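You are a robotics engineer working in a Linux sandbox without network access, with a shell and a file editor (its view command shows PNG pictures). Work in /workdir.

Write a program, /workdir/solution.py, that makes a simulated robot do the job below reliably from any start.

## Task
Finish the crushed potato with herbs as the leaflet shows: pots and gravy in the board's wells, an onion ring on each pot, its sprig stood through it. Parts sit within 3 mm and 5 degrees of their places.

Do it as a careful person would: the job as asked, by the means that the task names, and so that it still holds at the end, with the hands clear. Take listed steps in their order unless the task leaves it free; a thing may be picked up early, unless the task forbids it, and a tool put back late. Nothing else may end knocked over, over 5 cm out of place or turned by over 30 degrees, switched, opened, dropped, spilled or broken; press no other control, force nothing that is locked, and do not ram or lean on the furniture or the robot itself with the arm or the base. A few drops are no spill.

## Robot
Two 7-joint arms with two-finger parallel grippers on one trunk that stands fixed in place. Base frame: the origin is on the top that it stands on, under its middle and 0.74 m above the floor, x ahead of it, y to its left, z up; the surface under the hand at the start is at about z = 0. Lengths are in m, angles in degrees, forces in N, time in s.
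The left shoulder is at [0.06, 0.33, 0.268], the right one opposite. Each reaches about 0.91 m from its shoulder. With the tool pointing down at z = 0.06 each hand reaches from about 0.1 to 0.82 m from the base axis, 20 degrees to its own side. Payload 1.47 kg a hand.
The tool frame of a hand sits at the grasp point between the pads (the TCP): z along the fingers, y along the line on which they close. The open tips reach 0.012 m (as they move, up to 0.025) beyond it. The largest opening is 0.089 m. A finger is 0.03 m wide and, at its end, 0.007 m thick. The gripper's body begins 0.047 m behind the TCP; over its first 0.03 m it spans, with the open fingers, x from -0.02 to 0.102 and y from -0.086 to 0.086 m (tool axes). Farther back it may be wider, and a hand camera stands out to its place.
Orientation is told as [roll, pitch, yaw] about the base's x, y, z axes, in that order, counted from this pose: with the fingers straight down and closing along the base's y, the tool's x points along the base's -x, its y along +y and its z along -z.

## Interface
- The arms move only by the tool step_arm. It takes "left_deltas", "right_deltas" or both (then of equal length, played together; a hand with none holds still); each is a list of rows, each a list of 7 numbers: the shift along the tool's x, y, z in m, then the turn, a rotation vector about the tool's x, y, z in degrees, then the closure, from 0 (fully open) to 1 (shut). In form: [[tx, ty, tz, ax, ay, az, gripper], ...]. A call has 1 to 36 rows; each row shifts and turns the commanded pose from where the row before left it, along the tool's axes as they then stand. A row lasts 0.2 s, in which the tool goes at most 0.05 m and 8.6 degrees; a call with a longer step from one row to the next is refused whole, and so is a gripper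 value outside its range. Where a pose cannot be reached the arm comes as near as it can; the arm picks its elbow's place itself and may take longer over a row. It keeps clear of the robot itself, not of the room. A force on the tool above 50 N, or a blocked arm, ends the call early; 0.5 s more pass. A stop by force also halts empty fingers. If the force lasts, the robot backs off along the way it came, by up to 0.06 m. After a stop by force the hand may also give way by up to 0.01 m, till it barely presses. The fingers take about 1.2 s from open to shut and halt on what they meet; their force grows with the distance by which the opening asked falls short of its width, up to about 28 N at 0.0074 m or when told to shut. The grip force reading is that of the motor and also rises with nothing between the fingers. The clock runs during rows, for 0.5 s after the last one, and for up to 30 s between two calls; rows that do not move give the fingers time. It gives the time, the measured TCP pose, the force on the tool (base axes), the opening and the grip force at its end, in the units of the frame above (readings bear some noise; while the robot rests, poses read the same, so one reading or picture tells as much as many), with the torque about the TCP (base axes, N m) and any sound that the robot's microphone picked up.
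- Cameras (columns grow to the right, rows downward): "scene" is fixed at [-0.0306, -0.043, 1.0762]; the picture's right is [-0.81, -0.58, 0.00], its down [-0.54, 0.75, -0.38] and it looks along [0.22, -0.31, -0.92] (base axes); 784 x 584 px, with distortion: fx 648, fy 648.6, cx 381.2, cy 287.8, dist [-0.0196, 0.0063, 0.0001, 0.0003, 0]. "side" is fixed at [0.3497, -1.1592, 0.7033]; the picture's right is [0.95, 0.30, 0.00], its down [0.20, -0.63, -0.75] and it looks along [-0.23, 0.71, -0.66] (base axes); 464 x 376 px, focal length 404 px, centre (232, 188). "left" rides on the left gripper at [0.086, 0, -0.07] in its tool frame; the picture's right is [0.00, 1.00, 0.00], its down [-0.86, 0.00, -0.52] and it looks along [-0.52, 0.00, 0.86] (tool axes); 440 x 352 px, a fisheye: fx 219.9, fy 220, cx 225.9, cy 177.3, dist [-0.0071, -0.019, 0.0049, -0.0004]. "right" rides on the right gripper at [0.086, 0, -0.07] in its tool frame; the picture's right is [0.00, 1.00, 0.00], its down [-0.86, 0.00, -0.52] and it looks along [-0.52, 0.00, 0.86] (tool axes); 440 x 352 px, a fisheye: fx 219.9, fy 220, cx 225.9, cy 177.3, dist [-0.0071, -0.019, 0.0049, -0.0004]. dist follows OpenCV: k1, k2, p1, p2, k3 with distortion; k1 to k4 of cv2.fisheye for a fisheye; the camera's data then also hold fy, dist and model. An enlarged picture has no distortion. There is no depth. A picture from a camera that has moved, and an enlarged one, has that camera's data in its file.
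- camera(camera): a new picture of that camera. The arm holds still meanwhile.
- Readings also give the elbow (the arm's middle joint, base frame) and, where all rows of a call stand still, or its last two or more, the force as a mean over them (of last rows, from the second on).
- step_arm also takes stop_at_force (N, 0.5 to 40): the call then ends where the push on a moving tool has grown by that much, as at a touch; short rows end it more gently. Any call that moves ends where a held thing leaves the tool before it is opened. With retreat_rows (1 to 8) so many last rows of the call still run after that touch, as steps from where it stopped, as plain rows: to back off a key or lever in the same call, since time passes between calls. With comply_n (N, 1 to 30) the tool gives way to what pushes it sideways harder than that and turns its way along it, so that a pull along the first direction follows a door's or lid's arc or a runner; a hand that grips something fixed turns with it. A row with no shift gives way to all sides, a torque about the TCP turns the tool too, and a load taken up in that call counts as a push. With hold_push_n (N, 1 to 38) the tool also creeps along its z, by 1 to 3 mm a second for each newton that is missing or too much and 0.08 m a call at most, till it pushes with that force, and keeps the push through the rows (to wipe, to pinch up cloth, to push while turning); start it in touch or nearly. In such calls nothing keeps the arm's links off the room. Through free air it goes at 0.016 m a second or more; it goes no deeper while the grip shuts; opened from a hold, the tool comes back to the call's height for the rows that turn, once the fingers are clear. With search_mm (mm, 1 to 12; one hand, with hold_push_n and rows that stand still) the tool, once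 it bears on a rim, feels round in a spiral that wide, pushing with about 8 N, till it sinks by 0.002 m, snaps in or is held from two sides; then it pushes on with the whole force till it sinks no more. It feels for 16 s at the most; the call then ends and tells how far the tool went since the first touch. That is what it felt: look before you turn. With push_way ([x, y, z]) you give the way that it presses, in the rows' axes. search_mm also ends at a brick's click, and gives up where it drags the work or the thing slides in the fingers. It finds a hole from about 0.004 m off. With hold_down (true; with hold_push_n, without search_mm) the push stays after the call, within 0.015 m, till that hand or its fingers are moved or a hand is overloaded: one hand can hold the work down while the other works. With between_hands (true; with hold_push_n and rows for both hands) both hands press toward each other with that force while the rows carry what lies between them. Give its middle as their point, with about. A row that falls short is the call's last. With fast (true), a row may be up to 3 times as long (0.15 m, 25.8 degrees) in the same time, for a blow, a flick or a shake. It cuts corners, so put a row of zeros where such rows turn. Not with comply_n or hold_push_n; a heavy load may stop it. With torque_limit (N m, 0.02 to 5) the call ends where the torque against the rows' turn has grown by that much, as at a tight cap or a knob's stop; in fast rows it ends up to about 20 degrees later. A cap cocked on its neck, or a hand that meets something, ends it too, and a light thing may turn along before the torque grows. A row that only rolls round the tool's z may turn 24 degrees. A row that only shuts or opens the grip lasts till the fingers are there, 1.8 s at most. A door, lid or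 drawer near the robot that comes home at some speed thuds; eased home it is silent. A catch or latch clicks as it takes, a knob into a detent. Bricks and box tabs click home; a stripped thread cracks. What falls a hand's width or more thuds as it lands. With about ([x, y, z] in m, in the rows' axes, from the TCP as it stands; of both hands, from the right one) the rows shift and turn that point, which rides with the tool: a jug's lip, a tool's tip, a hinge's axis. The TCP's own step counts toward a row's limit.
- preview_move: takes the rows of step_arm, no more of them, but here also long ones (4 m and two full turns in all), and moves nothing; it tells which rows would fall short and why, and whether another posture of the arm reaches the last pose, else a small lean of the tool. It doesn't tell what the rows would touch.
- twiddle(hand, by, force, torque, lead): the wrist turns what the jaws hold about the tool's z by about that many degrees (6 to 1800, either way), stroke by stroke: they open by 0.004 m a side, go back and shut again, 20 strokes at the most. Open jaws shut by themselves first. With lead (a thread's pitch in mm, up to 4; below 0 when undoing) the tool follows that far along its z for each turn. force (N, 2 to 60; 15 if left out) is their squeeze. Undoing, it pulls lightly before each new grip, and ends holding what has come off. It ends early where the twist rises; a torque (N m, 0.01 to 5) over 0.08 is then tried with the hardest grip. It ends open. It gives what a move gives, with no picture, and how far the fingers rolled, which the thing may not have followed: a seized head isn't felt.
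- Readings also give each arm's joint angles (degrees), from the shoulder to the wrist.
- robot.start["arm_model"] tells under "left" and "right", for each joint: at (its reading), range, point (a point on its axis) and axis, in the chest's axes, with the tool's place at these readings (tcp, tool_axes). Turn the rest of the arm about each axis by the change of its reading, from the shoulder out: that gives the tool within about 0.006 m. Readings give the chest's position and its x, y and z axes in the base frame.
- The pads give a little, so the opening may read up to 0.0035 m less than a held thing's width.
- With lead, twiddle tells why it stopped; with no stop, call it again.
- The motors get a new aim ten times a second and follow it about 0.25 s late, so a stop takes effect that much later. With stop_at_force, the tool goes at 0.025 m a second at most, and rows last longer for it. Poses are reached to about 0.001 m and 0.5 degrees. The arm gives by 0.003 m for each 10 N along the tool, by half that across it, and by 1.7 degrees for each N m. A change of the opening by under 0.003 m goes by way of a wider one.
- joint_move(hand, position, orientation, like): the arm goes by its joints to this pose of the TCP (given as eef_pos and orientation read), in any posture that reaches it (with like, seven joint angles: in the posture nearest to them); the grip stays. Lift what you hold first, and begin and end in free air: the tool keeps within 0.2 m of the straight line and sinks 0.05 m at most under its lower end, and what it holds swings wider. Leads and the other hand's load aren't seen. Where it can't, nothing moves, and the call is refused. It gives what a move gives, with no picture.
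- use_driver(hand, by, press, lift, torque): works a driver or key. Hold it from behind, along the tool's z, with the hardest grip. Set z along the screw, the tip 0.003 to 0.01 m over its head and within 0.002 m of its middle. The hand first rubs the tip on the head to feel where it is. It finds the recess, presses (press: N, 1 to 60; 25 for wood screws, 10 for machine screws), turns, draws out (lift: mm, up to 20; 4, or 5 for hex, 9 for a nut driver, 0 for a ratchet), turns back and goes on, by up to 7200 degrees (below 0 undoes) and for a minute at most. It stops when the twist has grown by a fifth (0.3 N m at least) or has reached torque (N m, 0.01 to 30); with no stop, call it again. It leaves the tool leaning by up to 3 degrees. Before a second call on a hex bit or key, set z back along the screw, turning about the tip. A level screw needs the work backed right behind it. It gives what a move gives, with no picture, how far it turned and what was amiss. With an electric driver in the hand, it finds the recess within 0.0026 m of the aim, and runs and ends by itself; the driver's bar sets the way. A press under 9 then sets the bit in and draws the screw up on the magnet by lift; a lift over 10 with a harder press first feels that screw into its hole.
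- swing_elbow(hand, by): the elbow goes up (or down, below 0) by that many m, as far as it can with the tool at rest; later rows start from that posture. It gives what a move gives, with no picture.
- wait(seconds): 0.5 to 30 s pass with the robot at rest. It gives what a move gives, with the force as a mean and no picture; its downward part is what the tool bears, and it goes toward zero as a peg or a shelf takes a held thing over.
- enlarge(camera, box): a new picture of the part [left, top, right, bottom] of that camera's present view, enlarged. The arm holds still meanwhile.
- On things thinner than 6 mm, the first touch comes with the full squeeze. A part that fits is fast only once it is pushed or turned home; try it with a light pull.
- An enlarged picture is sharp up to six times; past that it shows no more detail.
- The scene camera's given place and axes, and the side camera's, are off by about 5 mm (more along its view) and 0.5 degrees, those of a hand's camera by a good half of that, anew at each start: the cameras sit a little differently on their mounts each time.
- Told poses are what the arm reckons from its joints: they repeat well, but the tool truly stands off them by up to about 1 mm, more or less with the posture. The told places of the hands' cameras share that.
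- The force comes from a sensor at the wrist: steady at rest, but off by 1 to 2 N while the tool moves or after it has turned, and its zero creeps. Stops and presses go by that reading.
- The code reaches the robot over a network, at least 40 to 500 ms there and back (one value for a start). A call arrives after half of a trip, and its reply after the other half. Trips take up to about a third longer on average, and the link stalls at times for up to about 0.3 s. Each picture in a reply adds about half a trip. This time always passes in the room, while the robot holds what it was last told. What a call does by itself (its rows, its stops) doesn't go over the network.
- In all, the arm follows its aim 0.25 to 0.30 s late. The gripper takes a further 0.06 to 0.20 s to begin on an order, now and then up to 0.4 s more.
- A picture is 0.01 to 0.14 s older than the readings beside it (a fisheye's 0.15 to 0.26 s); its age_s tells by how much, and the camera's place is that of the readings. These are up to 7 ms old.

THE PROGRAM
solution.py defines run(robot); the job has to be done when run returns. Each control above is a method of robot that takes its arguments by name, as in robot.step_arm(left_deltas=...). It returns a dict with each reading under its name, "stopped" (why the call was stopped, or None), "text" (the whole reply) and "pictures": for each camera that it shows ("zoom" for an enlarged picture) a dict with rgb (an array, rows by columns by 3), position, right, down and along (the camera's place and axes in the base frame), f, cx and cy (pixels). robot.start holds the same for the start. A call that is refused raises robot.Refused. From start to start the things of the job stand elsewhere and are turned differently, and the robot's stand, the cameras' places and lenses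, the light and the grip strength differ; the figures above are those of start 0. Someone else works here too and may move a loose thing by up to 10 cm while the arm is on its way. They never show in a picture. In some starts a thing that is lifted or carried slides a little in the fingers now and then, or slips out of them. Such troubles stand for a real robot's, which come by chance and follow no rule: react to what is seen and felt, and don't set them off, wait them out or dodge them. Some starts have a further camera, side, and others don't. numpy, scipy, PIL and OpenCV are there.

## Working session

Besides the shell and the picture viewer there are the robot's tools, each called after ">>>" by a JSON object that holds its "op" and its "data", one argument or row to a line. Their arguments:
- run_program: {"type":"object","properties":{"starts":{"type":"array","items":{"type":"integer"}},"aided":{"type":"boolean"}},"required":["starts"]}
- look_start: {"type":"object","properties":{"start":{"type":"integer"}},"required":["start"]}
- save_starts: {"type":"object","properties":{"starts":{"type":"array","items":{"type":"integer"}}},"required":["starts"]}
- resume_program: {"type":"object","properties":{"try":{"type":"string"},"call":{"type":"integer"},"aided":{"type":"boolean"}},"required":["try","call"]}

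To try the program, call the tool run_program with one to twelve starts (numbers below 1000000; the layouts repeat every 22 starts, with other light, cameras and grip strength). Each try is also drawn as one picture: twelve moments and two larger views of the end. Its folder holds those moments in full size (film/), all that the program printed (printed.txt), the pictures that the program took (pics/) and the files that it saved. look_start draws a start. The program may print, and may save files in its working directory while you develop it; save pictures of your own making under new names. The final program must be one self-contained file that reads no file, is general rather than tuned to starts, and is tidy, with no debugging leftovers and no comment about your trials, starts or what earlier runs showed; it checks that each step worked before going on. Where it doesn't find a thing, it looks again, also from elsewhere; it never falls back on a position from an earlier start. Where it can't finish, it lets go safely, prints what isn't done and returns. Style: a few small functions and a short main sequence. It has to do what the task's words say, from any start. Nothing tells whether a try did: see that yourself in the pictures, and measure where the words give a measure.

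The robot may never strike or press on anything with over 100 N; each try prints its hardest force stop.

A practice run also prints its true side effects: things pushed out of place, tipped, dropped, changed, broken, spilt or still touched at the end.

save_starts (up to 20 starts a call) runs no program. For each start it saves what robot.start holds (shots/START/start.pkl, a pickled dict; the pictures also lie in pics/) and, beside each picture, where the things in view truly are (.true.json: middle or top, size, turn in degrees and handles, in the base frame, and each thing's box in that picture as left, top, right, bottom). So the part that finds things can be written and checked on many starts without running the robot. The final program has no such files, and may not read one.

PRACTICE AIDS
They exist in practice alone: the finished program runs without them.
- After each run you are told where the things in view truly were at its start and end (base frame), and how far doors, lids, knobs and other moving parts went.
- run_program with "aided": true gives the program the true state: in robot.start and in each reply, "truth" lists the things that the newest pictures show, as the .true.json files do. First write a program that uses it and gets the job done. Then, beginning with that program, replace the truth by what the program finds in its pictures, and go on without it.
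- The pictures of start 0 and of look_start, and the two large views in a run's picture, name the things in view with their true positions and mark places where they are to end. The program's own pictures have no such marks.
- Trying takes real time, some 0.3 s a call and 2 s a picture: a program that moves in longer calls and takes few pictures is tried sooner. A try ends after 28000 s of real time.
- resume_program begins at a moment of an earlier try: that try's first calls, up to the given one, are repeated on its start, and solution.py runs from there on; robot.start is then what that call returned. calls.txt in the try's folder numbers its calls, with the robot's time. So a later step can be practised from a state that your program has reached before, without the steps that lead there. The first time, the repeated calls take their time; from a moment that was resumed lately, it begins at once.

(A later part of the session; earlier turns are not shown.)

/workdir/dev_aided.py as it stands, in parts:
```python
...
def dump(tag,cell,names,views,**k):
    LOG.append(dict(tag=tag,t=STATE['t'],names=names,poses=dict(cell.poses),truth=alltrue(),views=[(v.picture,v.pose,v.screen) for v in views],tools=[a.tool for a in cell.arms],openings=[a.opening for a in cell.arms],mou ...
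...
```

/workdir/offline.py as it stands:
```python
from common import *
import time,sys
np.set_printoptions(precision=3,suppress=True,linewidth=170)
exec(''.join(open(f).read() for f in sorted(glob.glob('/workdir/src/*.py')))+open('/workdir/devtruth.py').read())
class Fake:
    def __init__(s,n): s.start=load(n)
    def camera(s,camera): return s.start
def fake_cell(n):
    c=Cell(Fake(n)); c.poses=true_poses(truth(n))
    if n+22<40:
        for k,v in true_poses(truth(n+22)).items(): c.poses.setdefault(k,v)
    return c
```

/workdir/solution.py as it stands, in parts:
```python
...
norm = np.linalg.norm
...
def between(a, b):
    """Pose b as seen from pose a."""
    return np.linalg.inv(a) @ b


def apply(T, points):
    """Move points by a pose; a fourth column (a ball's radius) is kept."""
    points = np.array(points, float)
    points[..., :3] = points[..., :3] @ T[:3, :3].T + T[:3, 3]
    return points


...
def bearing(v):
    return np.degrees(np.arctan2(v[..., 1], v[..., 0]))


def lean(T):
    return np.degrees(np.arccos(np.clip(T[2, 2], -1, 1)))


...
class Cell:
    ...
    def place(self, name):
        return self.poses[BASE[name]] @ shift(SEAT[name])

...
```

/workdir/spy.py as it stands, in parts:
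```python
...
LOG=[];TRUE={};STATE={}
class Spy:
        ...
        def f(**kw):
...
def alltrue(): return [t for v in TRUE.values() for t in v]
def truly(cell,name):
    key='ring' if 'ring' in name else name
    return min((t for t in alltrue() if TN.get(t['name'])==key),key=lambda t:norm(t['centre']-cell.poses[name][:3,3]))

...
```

```bash
cd /workdir && cat src/h_*.py src/i_*.py
```

```text
# ---------------------------------------------------------------- looking

LEVEL = np.array([.002, .002, .0003, .1, .1, .3])  # the doubt about a thing that stands flat


def extent(cell, name):
    return apply(cell.poses[name], KINDS[name].body)


def round_seat(cell, name):
    return apply(cell.place(name), [[0, 0, .02, .034]])


def snap(cell, arm, bodies):
    """An enlarged view of these balls from where the arm stands."""
    view = arm.view(np.vstack([bodies[:, :3] + bodies[:, 3:] * d for d in np.r_[np.eye(3), -np.eye(3)]]))
    view.screen = np.vstack([apply(a.tool, hand_balls(a.opening)[:-4] + FRINGE) for a in cell.arms])
    return view


def measure(cell, name, views, doubt, frame=None, held=False):
    """Correct a thing's pose from these views if it is seen; tell what share of its outline is."""
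    kind, pose = KINDS[name], cell.poses[name]
    screen = [extent(cell, other) for other in cell.poses if other not in (name, "leaflet")]
    screen.append(apply(pose, kind.body[-4:]) if kind in SPRIGS else TRUNK)
    in_hole = not held and lean(pose) < 35 and pose[2, 3] > .003
    pose, share = fit(views, kind, pose, pose @ shift(kind.hold / 2 * Z) if frame is None else frame,
                      np.array(doubt), np.vstack(screen), pose[2, 3] + kind.sunk if in_hole else -1)
    if share > SEEN:
        cell.poses[name] = pose
    return share


def go_to_see(cell, arm, name, slant, before=None):
    """Bring the camera to a slant above a thing, and well to the side of an earlier view."""
    kind, pose = KINDS[name], cell.poses[name]
    points = apply(pose, kind.body[3:8, :3] if kind in SPRIGS else circle(.012, kind.hold, 8))

    def dislike(direction):
        cost = ((np.degrees(np.arccos(direction[2])) - slant) / 12) ** 2
        if before:
            a, b = (unit(np.cross(pose[:3, 2], d)) for d in (direction, before.eye - points.mean(0)))
            cost += 5 * (a @ b) ** 4
        return cost

    travel(cell, arm, viewpoint(cell, arm, points, dislike, [name, BASE[name], *RINGS]))


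def two_views(cell, arm, name, bodies, before=None):
    slant = 60 if KINDS[name] in SPRIGS and lean(cell.poses[name]) < 35 else 26
    views = [before]
    for _ in range(2):
        go_to_see(cell, arm, name, slant, views[-1])
        views.append(snap(cell, arm, bodies))
    return views[1:]


def gauge_stem(cell, name, views):
    """A planted stem lies against the mouth of its hole, so its offset above the ring tells its lean."""
    place = cell.poses[name] = cell.place(name)
    if not [measure(cell, name, views, [.0004, .0004, .0002, tip, tip, .01], place @ shift(BORE / 2 * Z))
            for tip in (4, 1.5)][-1] > SEEN:
        raise Setback("it does not stand in its pot")
    offset = apply(between(place, cell.poses[name]), .036 * Z) * [1, 1, 0]
    mouth = unit(offset) * min(PLAY, norm(offset))
    axis = unit(offset - mouth + (.036 - BORE) * Z)
    cell.poses[name] = place @ pointed(shift(mouth + BORE * Z), axis) @ shift(-BORE * Z)


def gauge(cell, name, views):
    kind, pose = KINDS[name], cell.poses[name]
    if kind not in SPRIGS:
        doubts = [[.004, .004, .002, 7, 7, .01], [.001, .001, .001, 1, 1, 100 if kind.keyed else .01]]
    elif lean(pose) < 35:
        doubts = [[.003, .003, .0002, 1.5, 1.5, .01]]
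    else:
        mosaic, crown = Mosaic(views), apply(pose, LOOKS[name].middle)
        cell.poses[name] = max((mosaic.match(LOOKS[name], *crown, tilt) for tilt in (90, 120)), key=itemgetter(1))[0]
        doubts = [[.003, .003, .005, 5, 5, .01], [.002, .002, .002, 2, 2, .01]]
    if not [measure(cell, name, views, doubt) for doubt in doubts][-1] > SEEN:
        raise Setback(f"the {name} is not where it was")
    pose = cell.poses[name]
    if kind not in SPRIGS and lean(pose) < 4:
        cell.poses[name] = shift(-pose[2, 3] * (pose[2, 3] < .0025) * Z) @ pointed(pose, Z)


def inspect(cell, arm, name):
    """Measure a part from two sides; where it is at its place, measure it against what it sits on."""
    kind, pose, bodies = KINDS[name], cell.poses[name], extent(cell, name)
    at_place = norm((pose - cell.place(name))[:3, 3]) < .012 and lean(pose) < 35
    if at_place:
        bodies = np.r_[round_seat(cell, name), bodies[:7] if kind in SPRIGS else bodies]
    elif lean(pose) > 35:
        bodies = balls(apply(pose, kind.hold * Z) + circle(kind.hold, 0, 12), .003)
    park(cell, cell.other(arm))
    views = two_views(cell, arm, name, bodies)
    if at_place and not measure(cell, BASE[name], views, LEVEL, cell.place(name)) > SEEN:
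        raise Setback(f"the {BASE[name]} is not where it was")
    (gauge_stem if at_place and kind in SPRIGS else gauge)(cell, name, views)


def recheck(cell, arm, name):
    if measure(cell, name, [snap(cell, arm, extent(cell, name))], [.0007, .0007, .0003, .3, .3, .5]) < .7 * SEEN:
        raise Setback(f"the {name} has been moved")


def sight_in_hand(cell, arm, name, watched, looseness):
    """Measure the held part and its seat in one frame; if watched, with the other hand's camera too."""
    bodies = extent(cell, name), round_seat(cell, name)
    part, seat = (snap(cell, arm, each) for each in bodies)
    part.slack = seat.slack = .0002
    views = [part] if measure(cell, BASE[name], [seat], LEVEL, cell.place(name)) > SEEN else []
    if watched or not views:
        with suppress(Setback):
            others = two_views(cell, cell.other(arm), name, np.vstack(bodies), part)
            if measure(cell, BASE[name], others, LEVEL / (10 if views else 1), cell.place(name)) > SEEN:
                views += others
                measure(cell, "board", others, LEVEL, cell.place(name))
    grip = shift(apply(cell.poses[name], KINDS[name].hold * Z)) @ turn(2, bearing(arm.tool[:, 1]) - 90)
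    return measure(cell, name, views, looseness * np.array([.0015, .0005, .002, 2, 4, 2]), grip, held=True) > SEEN


def seated(cell, name, share):
    """Whether a part, as last measured, is within this share of the tolerances."""
    kind, error = KINDS[name], between(cell.place(name), cell.poses[name])
    middle = (kind.body[:, 2] + kind.body[:, 3]).max() / 2 * Z
    offset = (apply(error, middle) - middle) * [1, 1, .5]
    angle = norm(spin(error)) if kind.keyed else lean(error)
    return norm(offset) < share * (.0024 if kind is RING else .003) and angle < share * 4.2


# ---------------------------------------------------------------- finding

PITCH, CORNER, SIZE = .004, np.array([-.15, -1]), np.array([215, 500])
GRID = np.c_[CORNER + PITCH * lattice(*map(range, SIZE)), np.zeros(SIZE.prod())]

# Bounds on brightness, red against green and green against blue, as logarithms relative to the bare top.
COLOURS = {"potato": (-.45, .25, -.01, .13, .16, .45), "wood": (-.8, -.12, .12, .33, .17, .5),
           "brown": (-1.25, -.7, .2, .45, .24, .6), "paper": (-.3, .3, -.06, .08, -.04, .12),
           "red": (-1.8, -.5, .25, 1, -.04, .2), "black": (-1.7, -.6, -.04, .16, -.06, .11),
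           "blue": (-1.4, -.4, -.25, .03, -.4, -.07), "gravy": (-2.5, -.9, .4, 1.4, -.04, .36),
           "green": (-2.2, -.4, -.7, -.1, .35, 1.2), "grey-green": (-2.2, -.6, -.6, .02, .12, .55),
           "pale green": (-1.6, 0, -.5, -.025, .07, .9), "purple": (-2.5, -.8, .14, 1, -.7, -.06),
           "pale purple": (-2.2, -.25, .06, 1, -.6, .01)}


@dataclass
class Looks:
    """How a thing looks from afar: a patch of colour, and marks (colour, weight, points) round it."""
    colour: str
    middle: np.ndarray
    radius: float
    rests: list  # how it may stand or lie: (top of what bears it, height of the patch, tilt)
    marks: list


def patch(colour, length, width, height):
    inside = lattice(np.linspace(-1, 1, 12), np.linspace(-1, 1, 5), [1])
    border = inside[abs(inside[:, :2]).max(1) == 1]
    return Looks(colour, height * Z, length / 3, [(0, height, 0)],
                 [(colour, 1, inside * [length / 2 - .004, width / 2 - .004, height]),
                  (colour, -.7, border * [length / 2 + .008, width / 2 + .008, height])])


def disc(colour, radii, height, floors, weight, *marks):
    return Looks(colour, height * Z, radii[-1], [(top, floor + height, 0) for top, floor in floors],
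                 [(colour, weight, np.vstack([circle(r, height, 12) for r in radii])),
                  (colour, -weight, circle(radii[-1] + .011, height, 16)), *marks])


def herb(colour, stem, kind):
    crown, low = kind.body[-4:, :3], kind.width / 2
    middle = crown.mean(0)
    leaves = np.vstack([circle(low / 3, z, 4) for z in np.linspace(crown[0, 2] - .004, crown[-1, 2] + .004, 5)])
    rests = [(top, top + low, tilt) for top in (.002, .03, .069) for tilt in (90, 120)]
    return Looks(colour, middle, .014, rests + [(.028, middle[2] + .006, 0), (.069, middle[2] + .038, 0)],
                 [(colour, 1, leaves), (colour, -1, circle(.03, middle[2], 8)), (stem, .6, kind.body[:7, :3])])


ABOVE = patch("brown", .137, .045, 0).marks  # the leaflet's picture of the board from above
ON_SHEET = turn(0, 60) @ shift([.1265, .0635, 0])
FLOORS = (0, 0), (.03, .018), (.03, .03)  # on the top, in a well, on the board
LOOKS = {"board": patch("wood", .36, .12, .03),
         "leaflet": Looks("brown", ON_SHEET[:3, 3], .04, [(0, ON_SHEET[2, 3], 0)],
                          [("brown", .7, apply(ON_SHEET, ABOVE[0][2])), ("paper", .3, apply(ON_SHEET, ABOVE[1][2])),
                           ("brown", .3, apply(ON_SHEET, ABOVE[0][2] / 2 - .152 * X))]),
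         "stand": patch("wood", .17, .05, .028),
         "slate": patch("black", .2, .075, .005),
         **{colour + " pot": disc("potato", (.012, .021), .043, FLOORS, .4, (colour, 1, circle(.026, .018, 16)))
            for colour in ("red", "blue", "black")},
         "gravy": disc("gravy", (.005, .012), .058, FLOORS, 2.5, ("purple", -2, circle(.012, .02, 12))),
         **{name: disc("wood", (.0145,), .009, [(0, .002), (.063, .063)], 1.6, ("wood", -.8, circle(.003, .009, 4)))
            for name in RINGS},
         "parsley": herb("green", "pale green", PARSLEY),
         "rosemary": herb("grey-green", "pale green", ROSEMARY),
         "basil": herb("purple", "pale purple", BASIL)}


def colour_maps(view, top):
    """How much each pixel is of each colour; top holds points that mostly lie on the bare top."""
    rgb = cv2.GaussianBlur(view.picture["rgb"].astype("f4"), (0, 0), .6)
    white = rgb[tuple(view.project(top).astype(int).T[::-1])]
    white = np.median(white[white[:, 2] >= np.median(white[:, 2])], 0)
    r, g, b = np.log((rgb / white + .12) / 1.12).transpose(2, 0, 1)
    features, sharpness = np.dstack([g, g, r - g, r - g, g - b, g - b]), [5, -5, 16, -16, 16, -16]
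    return {name: np.clip(.5 + ((features - bounds) * sharpness).min(2), 0, 1) for name, bounds in COLOURS.items()}


class Mosaic:
    """Wide views taken together."""

    def __init__(self, views):
        weights = np.array([view.shows(GRID + .02 * Z) / norm(GRID - view.eye, axis=1) ** 2 for view in views])
        self.maps = [colour_maps(view, GRID[w > w.max() / 2] + .02 * Z) for view, w in zip(views, weights)]
        self.views, self.weights = views, (weights / (weights.sum(0) + 2)).reshape(-1, *SIZE)

    def share(self, colour, points):
        """The share of the views that see this colour at each point."""
        i, j = np.clip((points[..., :2] - CORNER) / PITCH + .5, 0, SIZE - 1).astype(int).T
        return sum(weight[i, j] * map_coordinates(maps[colour], view.project(points).T[::-1], order=1)
                   for view, weight, maps in zip(self.views, self.weights, self.maps)).T

    def spots(self, looks, taken, middle):
        """Patches that may be the thing: not far aside from the middle, and beside or on what is taken."""
        tops = np.zeros(SIZE)
        for x, y, z, r in sorted(taken, key=lambda ball: ball[2] + ball[3]):
            cv2.circle(tops, (([x, y] - CORNER) / PITCH + .5).astype(int)[::-1].tolist(), int(r / PITCH + 3), z + r, -1)
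        for top, height, tilt in looks.rests:
            layer = (self.share(looks.colour, GRID + height * Z) * (abs(GRID[:, 1] - middle) < .63)).reshape(SIZE)
            layer[abs(tops - top) > .008] = 0
            blob = np.subtract(*(cv2.GaussianBlur(layer, (0, 0), k * looks.radius / PITCH) for k in (.8, 1.6)))
            for _ in range(4):
                spot = GRID[blob.argmax()]
                yield blob.max(), *spot[:2], height, tilt
                blob.flat[norm(GRID - spot, axis=1) < 2 * looks.radius] = -1

    def match(self, looks, x, y, height, tilt):
        """The pose near this spot at which the marks agree best with the views, and its score."""
        best, steps = np.array([x, y, 0, tilt]), np.array([looks.radius / 4, looks.radius / 4, 10, 20])
        for turns in (18, 2, 2, 2, 2):
            tilts = (-1, 0, 1) if tilt and turns < 18 else [0]
            tries = best + steps * lattice(range(-2, 3), range(-2, 3), range(-turns, turns + 1), tilts)
            poses = turn(2, tries[:, 2]) @ shift(height * Z) @ turn(1, tries[:, 3]) @ shift(-looks.middle)
            poses[:, :2, 3] += tries[:, :2]
            scores = sum(weight * self.share(colour, np.einsum("nij,mj->nmi", poses[:, :3], balls(points, 1))).mean(1)
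                         for colour, weight, points in looks.marks)
            best, steps = tries[scores.argmax()], steps / 2
        return poses[scores.argmax()], scores.max()


def orient_board(views, pose, before):
    """The wells tell the board's two ends apart; once known, it is not taken to have turned right round."""
    ends = [T for T in pose @ turn(2, [0, 180]) if before is None or T[:, 0] @ before[:, 0] >= 0]
    fits = [(*fit(views, BOARD, T, T, 2 * LEVEL), T) for T in ends]
    fitted, share, rough = max(fits, key=itemgetter(1))
    return fitted if share > SEEN else rough


def find_all(cell, views):
    """Replace the poses by those of the things that these wide views show."""
    mosaic, before, cell.poses = Mosaic(views), cell.poses.get("board"), {}
    for name, looks in LOOKS.items():
        if name in cell.done and BASE[name] in cell.poses:
            cell.poses[name] = cell.place(name)
            continue
        taken = [ball for other in cell.poses for ball in extent(cell, other)]
        middle = np.mean([T[1, 3] for n, T in cell.poses.items() if n in ("board", "leaflet")] or [0])
        spots = sorted(mosaic.spots(looks, taken, middle))[-7:]
        pose, score = max((mosaic.match(looks, *spot[1:]) for spot in spots), key=itemgetter(1))
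        if score > .42:
            cell.poses[name] = orient_board(views, pose, before) if name == "board" else pose


def overview(cell, arm):
    """Wide views of the arm's half of the top, from other places each time."""
    park(cell, cell.other(arm))
    arm.grip(OPEN)
    views = []
    for station in [(.03, .64, 100), (.33, .66, 45), (.34, .43, 0), (.34, .2, 0), (.25, .04, -45)]:
        x, y, heading = station + cell.random.uniform(-1, 1, 3) * [.025, .03, 8]
        q = postures(arm.side, shift([x, arm.side * y, .3]) @ attitude(arm.side * heading, 10))
        with suppress(Setback):
            travel(cell, arm, q[strain(q).argmin()])
            views.append(arm.view())
            views[-1].screen = np.r_[TRUNK, arm.shape()[1], cell.other(arm).shape()[1]] + FRINGE
    arm.calibrate(views)
    return views


def survey(cell):
    """Find all things, looking again while one is missing."""
    views = []
    for _ in range(2):
        views += [view for arm in cell.arms for view in overview(cell, arm)]
        find_all(cell, views)
        missing = [name for name in LOOKS if name not in cell.poses]
        if not missing:
            return
    if set(missing) - {"slate"}:
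        raise Setback("not found: " + ", ".join(missing))
```

```bash
cd /workdir && cat src/j_*.py; cat spy.py; cat vis.py; cat sv.py; cat ed.py
```

```text
# ---------------------------------------------------------------- handling

def check_hold(arm):
    if arm.opening < .0015:
        raise Setback(f"the {arm.errand.name} slipped out of the fingers")


def release(arm):
    arm.grip(min(OPEN, arm.opening + SLACK) if arm.closure == 1 else arm.opening)
    arm.errand = arm.load = None
    arm.rise(HOVER)


def pick(cell, move):
    arm, name, kind = move.arm, move.name, KINDS[move.name]
    if not arm:
        raise Setback(f"the {name} is out of reach")
    park(cell, cell.other(arm))
    arm.grip(kind.width + SLACK)
    travel(cell, arm, move.pick)
    recheck(cell, arm, name)
    arm.shunned += [move.pick, move.place]
    tool = cell.poses[name] @ move.grasp
    arm.go(shift(.85 * HOVER * Z) @ tool)
    touched = arm.glide(tool, touch=3.5)
    if norm((arm.tool - tool)[:3, 3]) < .004:
        if touched:
            arm.rise(.002)
        arm.grip(0)
    if arm.closure < 1 or abs(arm.opening - kind.width) > .007:
        release(arm)
        raise Setback(f"the fingers did not get the {name}")
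    arm.errand, arm.load = move, apply(np.linalg.inv(move.grasp), kind.body)
    arm.rise(HOVER)
    check_hold(arm)


def carry(cell, move):
    arm, name = move.arm, move.name
    park(cell, cell.other(arm))
    travel(cell, arm, move.place, name, level=180 if KINDS[name] in SPRIGS else 12 + lean(cell.poses[name]))
    check_hold(arm)
    cell.poses[name] = arm.tool @ np.linalg.inv(move.grasp)


def lower(cell, arm, name, goal):
    """Let the held part down to the goal till it touches; tell whether it did so at the right height."""
    kind, pose = KINDS[name], cell.poses[name]
    if not kind.keyed:
        goal = shift(goal[:3, 3] - pose[:3, 3]) @ pointed(pose, goal[:3, 2])
    grasp = between(pose, arm.tool)
    for height in (.055, .042) if kind in SPRIGS else (.03, .018):
        arm.go(shift(height * Z) @ goal @ grasp)
    touched = arm.glide(shift(-.006 * Z) @ goal @ grasp, touch=3.5)
    cell.poses[name] = arm.tool @ np.linalg.inv(grasp)
    return touched and cell.poses[name][2, 3] < goal[2, 3] + .005


def lean_on_rim(cell, arm, name):
    """Rest a stem against the mouth of its hole and press it down, so that it cannot topple when let go.

    The stem draws the pot back in its well and pushes it to the middle again, which makes the touch sure.
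    """
    pose, hole, way = cell.poses[name], cell.place(name)[:3, 3], unit(arm.tool[:3, 1] * [1, 1, 0])
    middle = np.clip(cell.place(BASE[name])[:3, 3], hole - .001, hole + .001)
    foot = np.r_[middle[:2], pose[2, 3]] + (PLAY - BORE * SLOPE) * way
    tool = pointed(shift(foot - pose[:3, 3]) @ pose, unit(Z + SLOPE * way)) @ between(pose, arm.tool)
    for along, up in (-.0031, .0015), (-.0009, .0012), (.0001, -.0012):
        arm.glide(shift(along * way + up * Z) @ tool)


def put(cell, move):
    arm, name = move.arm, move.name
    carry(cell, move)
    if not move.final:
        lower(cell, arm, name, move.goal)
        return release(arm)
    for attempt, looseness in enumerate((1, 1.5, 3)):
        if sight_in_hand(cell, arm, name, attempt or KINDS[name] in SPRIGS, looseness) or looseness == 3:
            hover = arm.tool
            if lower(cell, arm, name, cell.place(name)):
                if KINDS[name] in SPRIGS:
                    lean_on_rim(cell, arm, name)
                return release(arm)
            grasp = between(arm.tool, cell.poses[name])
            arm.glide(hover)
            check_hold(arm)
            cell.poses[name] = arm.tool @ grasp
    raise Setback(f"the {name} does not go down into its place")


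def free_hands(cell):
    """Lay what a hand still holds on a free spot."""
    for arm in cell.arms:
        if arm.errand and arm.opening < .0015:
            release(arm)
        elif arm.errand:
            load, arm.load = arm.load, None
            move = stopover(cell, arm.errand.name, [arm.errand])
            arm.load = load
            if not move.arm:
                raise Setback(f"no free spot for the {move.name}")
            arm.shunned.append(move.place)
            arm.rise(max(0, .1 - apply(arm.tool, load)[:, 2].min()))
            put(cell, move)


# ---------------------------------------------------------------- the job

def nearest_arm(cell, name):
    return cell.arms[int(cell.poses[name][1, 3] < 0)]


def next_move(cell):
    """Among the parts of the first unfinished step, the first that is easy to place, or else the least awkward."""
    todo, moves = [name for name in PARTS if name not in cell.done], []
    for name in todo:
        if STEP[name] == STEP[todo[0]] and all(move.cost > AWKWARD for move in moves):
            moves.append(choose_move(cell, name, direct=True))
    return min(moves, key=COST)


def uncover(cell, name):
    """Lay aside what has been put on a part that has to be set again."""
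    for other in reversed(PARTS):
        if STEP[other] > STEP[name] and norm((cell.poses[other] - cell.poses[name])[:2, 3]) < .015:
            move = stopover(cell, other, pickups(cell, other, cell.poses[other]))
            cell.done.discard(other)
            pick(cell, move)
            put(cell, move)


def bring(cell, name, arm):
    """Move a part until it is seen to sit right."""
    for share in (.85, .85, .9, .95, 1, 1):
        inspect(cell, arm, name)
        if seated(cell, name, share):
            cell.done.add(name)
            for arm in cell.arms:
                arm.shunned.clear()
            return
        uncover(cell, name)
        move = choose_move(cell, name)
        pick(cell, move)
        put(cell, move)
        arm = move.arm
    raise Setback(f"the {name} does not come to sit right")


def plate(cell):
    """Bring all parts in the leaflet's order, then see that each still sits right."""
    while len(cell.done) < len(PARTS):
        move = next_move(cell)
        bring(cell, move.name, move.arm or nearest_arm(cell, move.name))
    for name in sorted(PARTS, key=lambda name: nearest_arm(cell, name).side):
        cell.done.remove(name)
        inspect(cell, nearest_arm(cell, name), name)
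        if not seated(cell, name, 1.05):
            raise Setback(f"the {name} has shifted")
        cell.done.add(name)


def withdraw(cell):
    """End with both hands empty and clear."""
    with suppress(Setback):
        free_hands(cell)
    for arm in cell.arms:
        if arm.errand:
            arm.glide(shift(-arm.tool[2, 3] * Z) @ arm.tool, touch=3.5)
            release(arm)
    for arm in cell.arms * 2:
        with suppress(Setback):
            park(cell, arm)


def run(robot):
    cell = Cell(robot)
    for arm in cell.arms:
        arm.rise(max(0, .35 - arm.tool[2, 3]))
    for _ in range(12):
        try:
            free_hands(cell)
            survey(cell)
            plate(cell)
            break
        except Setback as why:
            print("Setback:", why)
    withdraw(cell)
    undone = [name for name in PARTS if name not in cell.done]
    print("Not done: " + ", ".join(undone) if undone else "All parts sit in their places.")
import pickle,traceback
np.set_printoptions(precision=4,suppress=True,linewidth=200)
LOG=[];TRUE={};STATE={}
class Spy:
    def __init__(s,r): s.r=r;s.start=r.start;s.Refused=r.Refused;s.note(r.start)
    def note(s,r):
        if 'clock' in r: STATE['t']=r['clock']
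        for n in {t['name'] for t in r.get('truth',[])}:
            new=[t for t in r['truth'] if t['name']==n]
            if n=='onion ring' and len(new)<3: new+= sorted(TRUE.get(n,[]),key=lambda o:-min(norm(np.subtract(o['centre'],t['centre'])) for t in new))[:3-len(new)]
            TRUE[n]=new
    def __getattr__(s,k):
        def f(**kw):
            try: r=getattr(s.r,k)(**kw)
            except s.Refused as e: print('REFUSED',k,e,{a:np.round(b,3) if a!='hand' and a!='camera' else b for a,b in kw.items()}); raise
            s.note(r)
            if k=='joint_move':
                d=np.array(r[kw['hand']+'_joint angles'])-kw['like'];d=abs(np.r_[d[0]+d[2],d[1],d[3:]] if abs(kw['like'][1])<6 else d).max()
                if d>15: print('  posture differs',np.round(kw['like']),np.round(r[kw['hand']+'_joint angles']))
            if r['stopped'] and 'as was asked' not in r['stopped']: print('  STOP',r['clock'],r['stopped'])
            for a in r:
                if 'sound' in a or 'heard' in a: print('  SOUND',r['clock'],r[a])
            return r
        return f
def alltrue(): return [t for v in TRUE.values() for t in v]
def truly(cell,name):
    key='ring' if 'ring' in name else name
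    return min((t for t in alltrue() if TN.get(t['name'])==key),key=lambda t:norm(t['centre']-cell.poses[name][:3,3]))

_view=Arm.view
def _v(self,points=None):
    v=_view(self,points);v.picture['hand']=self.hand;v.picture['tool']=self.tool;v.picture['opening']=self.opening;return v
Arm.view=_v
_measure=measure
def measure(cell,name,views,doubt,frame=None,held=False):
    e=dict(tag=traceback.extract_stack()[-2].name,t=STATE['t'],name=name,poses=dict(cell.poses),truth=alltrue(),views=[(v.picture,v.pose.copy(),v.screen,v.slip,v.slack) for v in views],args=(doubt,frame,held),tools=[a.tool for a in cell.arms])
    e['share']=_measure(cell,name,views,doubt,frame,held);e['after']=cell.poses[name];LOG.append(e);return e['share']
exec(open('/workdir/offline.py').read())
import os
def logs(pat='011_*'): return [(f.split('/')[-2],pickle.load(open(f,'rb'))) for p in pat.split() for f in sorted(glob.glob(f'/workdir/runs/{p}/log.pkl'))]
def calib(pics):
    vs=[View(p,MOUNT) for p in pics]
    for v in vs: v.screen=np.array([[9,9,9,.01]]);v.slack=1e-5
    T,q=fit(vs,FINGERS,np.eye(4),np.eye(4),np.array([.003,.003,.003,.3,.3,.3]))
    return T,q,vs
def mounts(L): return {h:np.linalg.inv(calib([v[0] for v in L[0]['views'] if v[0]['hand']==h])[0])@MOUNT for h in ('left','right')}
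def views_of(l,M):
    out=[]
    for p,pose,screen in l['views']:
        v=View(p,pose@between(l['mounts'][p['hand']=='right'],M[p['hand']]));v.screen=screen;out.append(v)
    return out
def overlay(v,items,k=1,gamma=1):
    im=cv2.resize((255*(v.picture['rgb']/255.)**gamma).astype('u1'),None,fx=k,fy=k,interpolation=cv2.INTER_CUBIC)
    for kind,T,col in items:
        line=outline(kind.edges,apply(np.linalg.inv(T),v.eye));P=apply(T,line[0]);P=P[v.shows(P)]
        for u in v.project(P): cv2.circle(im,tuple(np.rint(((u+.5)*k-.5)*8).astype(int).tolist()),6,col,-1,cv2.LINE_AA,3)
    return im
def truly(l,name):
    key='ring' if 'ring' in name else name
    return min((t for t in l['truth'] if TN.get(t['name'])==key),key=lambda t:norm(t['centre']-l['poses'].get(name,np.eye(4))[:3,3]))
def middle(T,t): return apply(T,[0,0,t['size'][2]/2])
def everything(pat='011_* 009_*'):
    MM=pickle.load(open('mounts.pkl','rb')) if os.path.exists('mounts.pkl') else {}
    for n,L in logs(pat):
        if n not in MM: MM[n]=mounts(L);pickle.dump(MM,open('mounts.pkl','wb'))
        for i,l in enumerate(L): yield n,i,l,MM[n]
def fitw(im,w=400,h=400):
    k=min(w/im.shape[1],h/im.shape[0]);return cv2.resize(im,None,fx=k,fy=k,interpolation=cv2.INTER_AREA)
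def label(im,s): im=im.copy();cv2.putText(im,s,(3,14),0,.45,(0,0,0),3);cv2.putText(im,s,(3,14),0,.45,(255,255,0),1);return im
CELL=fake_cell(0)
def replay(l):
    vs=[]
    for p,pose,screen,slip,slack in l['views']:
        v=View(p,pose.copy(),slack);v.screen=screen;v.slip=slip;vs.append(v)
    CELL.poses=dict(l['poses']);return vs
def crop(v,name,T,size=260,gamma=.7,pad=15):
    u=v.project(apply(T,np.vstack(KINDS[name].edges)[:,:3]));c=(u.min(0)+u.max(0))/2;h=(u.max(0)-u.min(0)).max()/2+pad;k=3
    im=overlay(v,[(KINDS[name],T,(255,0,0))],k,gamma);return fitw(cv2.getRectSubPix(im,(int(2*h*k),)*2,tuple((c*k).tolist())),size,size)
def surveys(pat='025_* 026_*'):
    return [(int(f.split('/')[-2].split('start')[1]),pickle.load(open(f,'rb'))) for p in pat.split() for f in sorted(glob.glob(f'/workdir/runs/{p}/survey.pkl'))]
exec(open('vis.py').read())
DEBUG={};_m=Mosaic.match
def match(s,looks,*a): r=_m(s,looks,*a);DEBUG.setdefault([k for k in LOOKS if LOOKS[k] is looks][0],[]).append(r[::-1]);return r
Mosaic.match=match
_f=fit
def fit(*a): r=_f(*a);print('%.2f'%r[1],end=' ');return r
S=surveys()
if len(sys.argv)>1: S=S[int(sys.argv[1])::2]
for n,l in S:
    vs=replay(l);P=true_poses(l['truth']);t=time.time();DEBUG.clear()
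    for v in vs: v.screen=v.screen+FRINGE
    find_all(CELL,vs);out=[]
    for k,M in DEBUG.items():
        m=LOOKS[k].middle;Q=[P[r] for r in RINGS] if k in RINGS else [P[k]]
        d=lambda T:min(norm(apply(T,m)-apply(q,m)) for q in Q)
        s,T=max(M,key=lambda a:a[0]);f=max([a for a,b in M if d(b)>.035]+[0]);T=CELL.poses.get(k,T)
        ang=np.degrees(np.arccos(min(1,T[:3,2]@P[k][:3,2]))) if k in PARTS else abs((bearing(T[:,0])-bearing(P[k][:,0])+90)%(360 if k in('leaflet','board') else 180)-90)
        if s<.55 or f>.7*s and k!='leaflet' or d(T)>.005 or ang>(20 if k in PARTS else 2): out.append(k+' %2d/%2d %d,%d'%(100*s,100*f,1e3*d(T),ang))
    print(n,'|'.join(out),flush=True)
def sub(f,a,b):
    f='/workdir/'+(f if '.' in f else __import__('glob').glob(f'src/{f}_*.py')[0])
    s=open(f).read(); assert s.count(a)==1,(f,a,s.count(a)); open(f,'w').write(s.replace(a,b))
def span(f,a,b,new):
    f='/workdir/'+(f if '.' in f else __import__('glob').glob(f'src/{f}_*.py')[0])
    s=open(f).read(); i=s.index(a); j=s.index(b,i) if b else len(s); open(f,'w').write(s[:i]+new+s[j:])
```

```bash
cd /workdir && ls; ls runs | tail -20; d=$(ls -d runs/026_* | head -1); ls -la $d; cat $d/printed.txt | head -30; cat devtruth.py; cat offline.py; cat common.py; cat exp4.py; df -h . | tail -1
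```

```text
common.py
dev_aided.py
devtruth.py
dry.py
ed.py
exp.py
exp2.py
exp3.py
exp4.py
kin0.py
lib0.py
mounts.pkl
o.png
offline.py
p1.txt
p2.txt
pics
plantest.py
runs
s0.txt
s1.txt
sep.pkl
shape.py
shots
solution.py
spy.py
src
src_v1
start0
sv.py
t.py
t2.py
v
vis.py
025_start46
025_start47
025_start48
025_start49
025_start50
025_start51
025_start52
025_start53
025_start54
026_start55
026_start56
026_start57
026_start58
026_start59
026_start60
026_start61
026_start62
026_start63
026_start64
026_start65
total 4768
drwxr-xr-x  4 agent agent    4096 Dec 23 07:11 .
drwxr-xr-x 71 agent agent    4096 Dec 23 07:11 ..
-rw-r--r--  1 agent agent     524 Jan  1  1970 calls.txt
drwxr-xr-x  2 agent agent    4096 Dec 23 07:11 film
-rw-r--r--  1 agent agent 1038185 Jan  1  1970 film.png
drwxr-xr-x  2 agent agent    4096 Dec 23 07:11 pics
-rw-r--r--  1 agent agent       0 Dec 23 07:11 printed.txt
-rw-r--r--  1 agent agent   51371 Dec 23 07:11 solution.py
-rw-r--r--  1 agent agent 3765173 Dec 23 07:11 survey.pkl
TN={'tasting board':'board','herb stand':'stand','garnish slate':'slate','leaflet':'leaflet','red potato pot':'red pot','black potato pot':'black pot','blue potato pot':'blue pot','gravy pourer':'gravy','parsley sprig':'parsley','purple basil sprig':'basil','rosemary sprig':'rosemary','onion ring':'ring'}
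def true_pose(t):
    T=shift(t['centre'])@turn(2,t['yaw'])
    n=TN[t['name']]
    if n=='leaflet': return T@shift([0,-.095,-.133])
    if t['tilt']<1: T[2,3]=t['foot_top_z'][0];return T
    if t['tilt']>60: T=T@turn(0,t['tilt'])
    return T@shift([0,0,-t['size'][2]/2])
def true_poses(ts):
    out={};rings=['first ring','second ring','third ring']
    for t in ts:
        if t['name'] in TN:
            n=TN[t['name']]
            if n=='leaflet' and (abs(t['centre'][1])>.5): continue
            out[rings.pop(0) if n=='ring' else n]=true_pose(t)
    return out
from common import *
import time,sys
np.set_printoptions(precision=3,suppress=True,linewidth=170)
exec(''.join(open(f).read() for f in sorted(glob.glob('/workdir/src/*.py')))+open('/workdir/devtruth.py').read())
class Fake:
    def __init__(s,n): s.start=load(n)
    def camera(s,camera): return s.start
def fake_cell(n):
    c=Cell(Fake(n)); c.poses=true_poses(truth(n))
    if n+22<40:
        for k,v in true_poses(truth(n+22)).items(): c.poses.setdefault(k,v)
    return c
import pickle,json,glob,numpy as np,cv2
def load(n): return pickle.load(open(f'/workdir/shots/{n}/start.pkl','rb'))
def truth(n):
    out=[]
    for f in glob.glob(f'/workdir/shots/{n}/pics/*.true.json'):
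        for t in json.load(open(f))['things']:
            if not any(o['name']==t['name'] and o['centre']==t['centre'] for o in out): out.append(t)
    return sorted(out,key=lambda t:t['name'])
def save(name,rgb): cv2.imwrite(name,np.ascontiguousarray(rgb[...,::-1]))
def grid(ims,nc):
    h=max(i.shape[0] for i in ims);w=max(i.shape[1] for i in ims)
    nr=(len(ims)+nc-1)//nc
    o=np.zeros((nr*h,nc*w,3),np.uint8)
    for k,i in enumerate(ims): o[k//nc*h:k//nc*h+i.shape[0],k%nc*w:k%nc*w+i.shape[1]]=i
    return o
def project(p,X):
    d=np.asarray(X,float)-p['position']; x=d@p['right'];y=d@p['down'];z=d@p['along']
    k=p.get('dist'); m=p.get('model')
    if m=='fisheye':
        r=np.hypot(x,y)+1e-12; t=np.arctan2(r,z); t2=t*t
        s=t*(1+t2*(k[0]+t2*(k[1]+t2*(k[2]+t2*k[3]))))/r; a=x*s;b=y*s
    else:
        a=x/z;b=y/z
        if m:
            r2=a*a+b*b; s=1+r2*(k[0]+r2*(k[1]+r2*k[4]))
            a,b=a*s+2*k[2]*a*b+k[3]*(r2+2*a*a), b*s+k[2]*(r2+2*b*b)+2*k[3]*a*b
    return np.stack([a*p['f']+p['cx'],b*p.get('fy',p['f'])+p['cy']],-1)
def sample(p,X,i=cv2.INTER_CUBIC):
    uv=project(p,X).astype('f4'); return cv2.remap(p['rgb'],uv[...,0],uv[...,1],i)
def run(robot):
    cell=Cell(Spy(robot))
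    for arm in cell.arms: arm.rise(max(0,.35-arm.tool[2,3]))
    views=overview(cell,0)
    for arm in cell.arms: arm.calibrate([v for a,v in views if a is arm])
    pickle.dump(dict(truth=alltrue(),poses={},views=[(v.picture,v.pose.copy(),v.screen,v.slip,v.slack) for a,v in views]),open('survey.pkl','wb'))
/dev/vda        252G  4.1G   78G   5% /
```

```bash
cd /workdir && cat > dev.py <<'EOF'
import time,sys
EV=open('events.txt','w') if 'solution' not in sys.argv[-1] else sys.stdout
def ev(*a): print('%5.0f'%STATE.get('t',0),*a,file=EV,flush=True)
def traced(f,say):
    def g(*a,**k):
        t=time.process_time()
        try: r=f(*a,**k)
        except Setback as e: ev('  !!',f.__name__,e); raise
        ev(f.__name__,say(r,*a),'cpu %.0f'%(time.process_time()-t));return r
    return g
def off(cell,name):
    e=between(cell.place(name),cell.poses[name]);s='seat %s lean %.1f yaw %.1f'%((1e3*e[:3,3]).round(1),lean(e),bearing(e[:,0])) if norm(e[:3,3])<.02 else 'at %s lean %.0f'%(cell.poses[name][:3,3].round(3),lean(cell.poses[name]))
    if TRUE:
        t=truly(cell,name);s+=' | err %s tilt %.1f'%((1e3*(apply(cell.poses[name],[0,0,t['size'][2]/2])-t['centre'])).round(1),t['tilt'])
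    return s+' share %.2f'%LOG[-1]['share']
SURVEYS=[]
def said_survey(r,cell,views):
    SURVEYS.append(dict(truth=alltrue(),poses=dict(cell.poses),done=set(cell.done),views=[(v.picture,v.pose.copy(),v.screen,np.zeros(2),.0007) for v in views]))
    return [n for n in LOOKS if n not in cell.poses]
find_all=traced(find_all,said_survey)
inspect=traced(inspect,lambda r,c,a,n:(a.hand,n,off(c,n)))
sight_in_hand=traced(sight_in_hand,lambda r,c,a,n,*_:(r,off(c,n)))
choose_move=traced(choose_move,lambda m,*_:(m.name,m.arm and m.arm.hand,round(m.cost,1),m.final))
pick=traced(pick,lambda r,c,m:(m.name,m.arm.opening))
lower=traced(lower,lambda r,c,a,n,g:(bool(r),round(1e3*(c.poses[n][2,3]-g[2,3]),1)))
put=traced(put,lambda *_:'')
_run=run
def run(robot):
    spy=Spy(robot)
    try: _run(spy)
    except Exception: traceback.print_exc()
    spy.camera(camera='scene')
    print('clock',STATE['t'])
    pickle.dump(LOG,open('log.pkl','wb'));pickle.dump(SURVEYS,open('surveys.pkl','wb'));pickle.dump(alltrue(),open('end.pkl','wb'))
EOF
cat > mk.sh <<'EOF'
cd /workdir
if [ "$1" = final ]; then cat src/*.py > solution.py; else cat src/*.py devtruth.py spy.py dev.py > solution.py; fi
python -c "import solution" && python -m pyflakes solution.py 2>/dev/null | head; echo built
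EOF
bash mk.sh; (export OMP_NUM_THREADS=1; python sv.py 0 > s0.txt 2>&1 & python sv.py 1 > s1.txt 2>&1 &) 
```

```text
built
```

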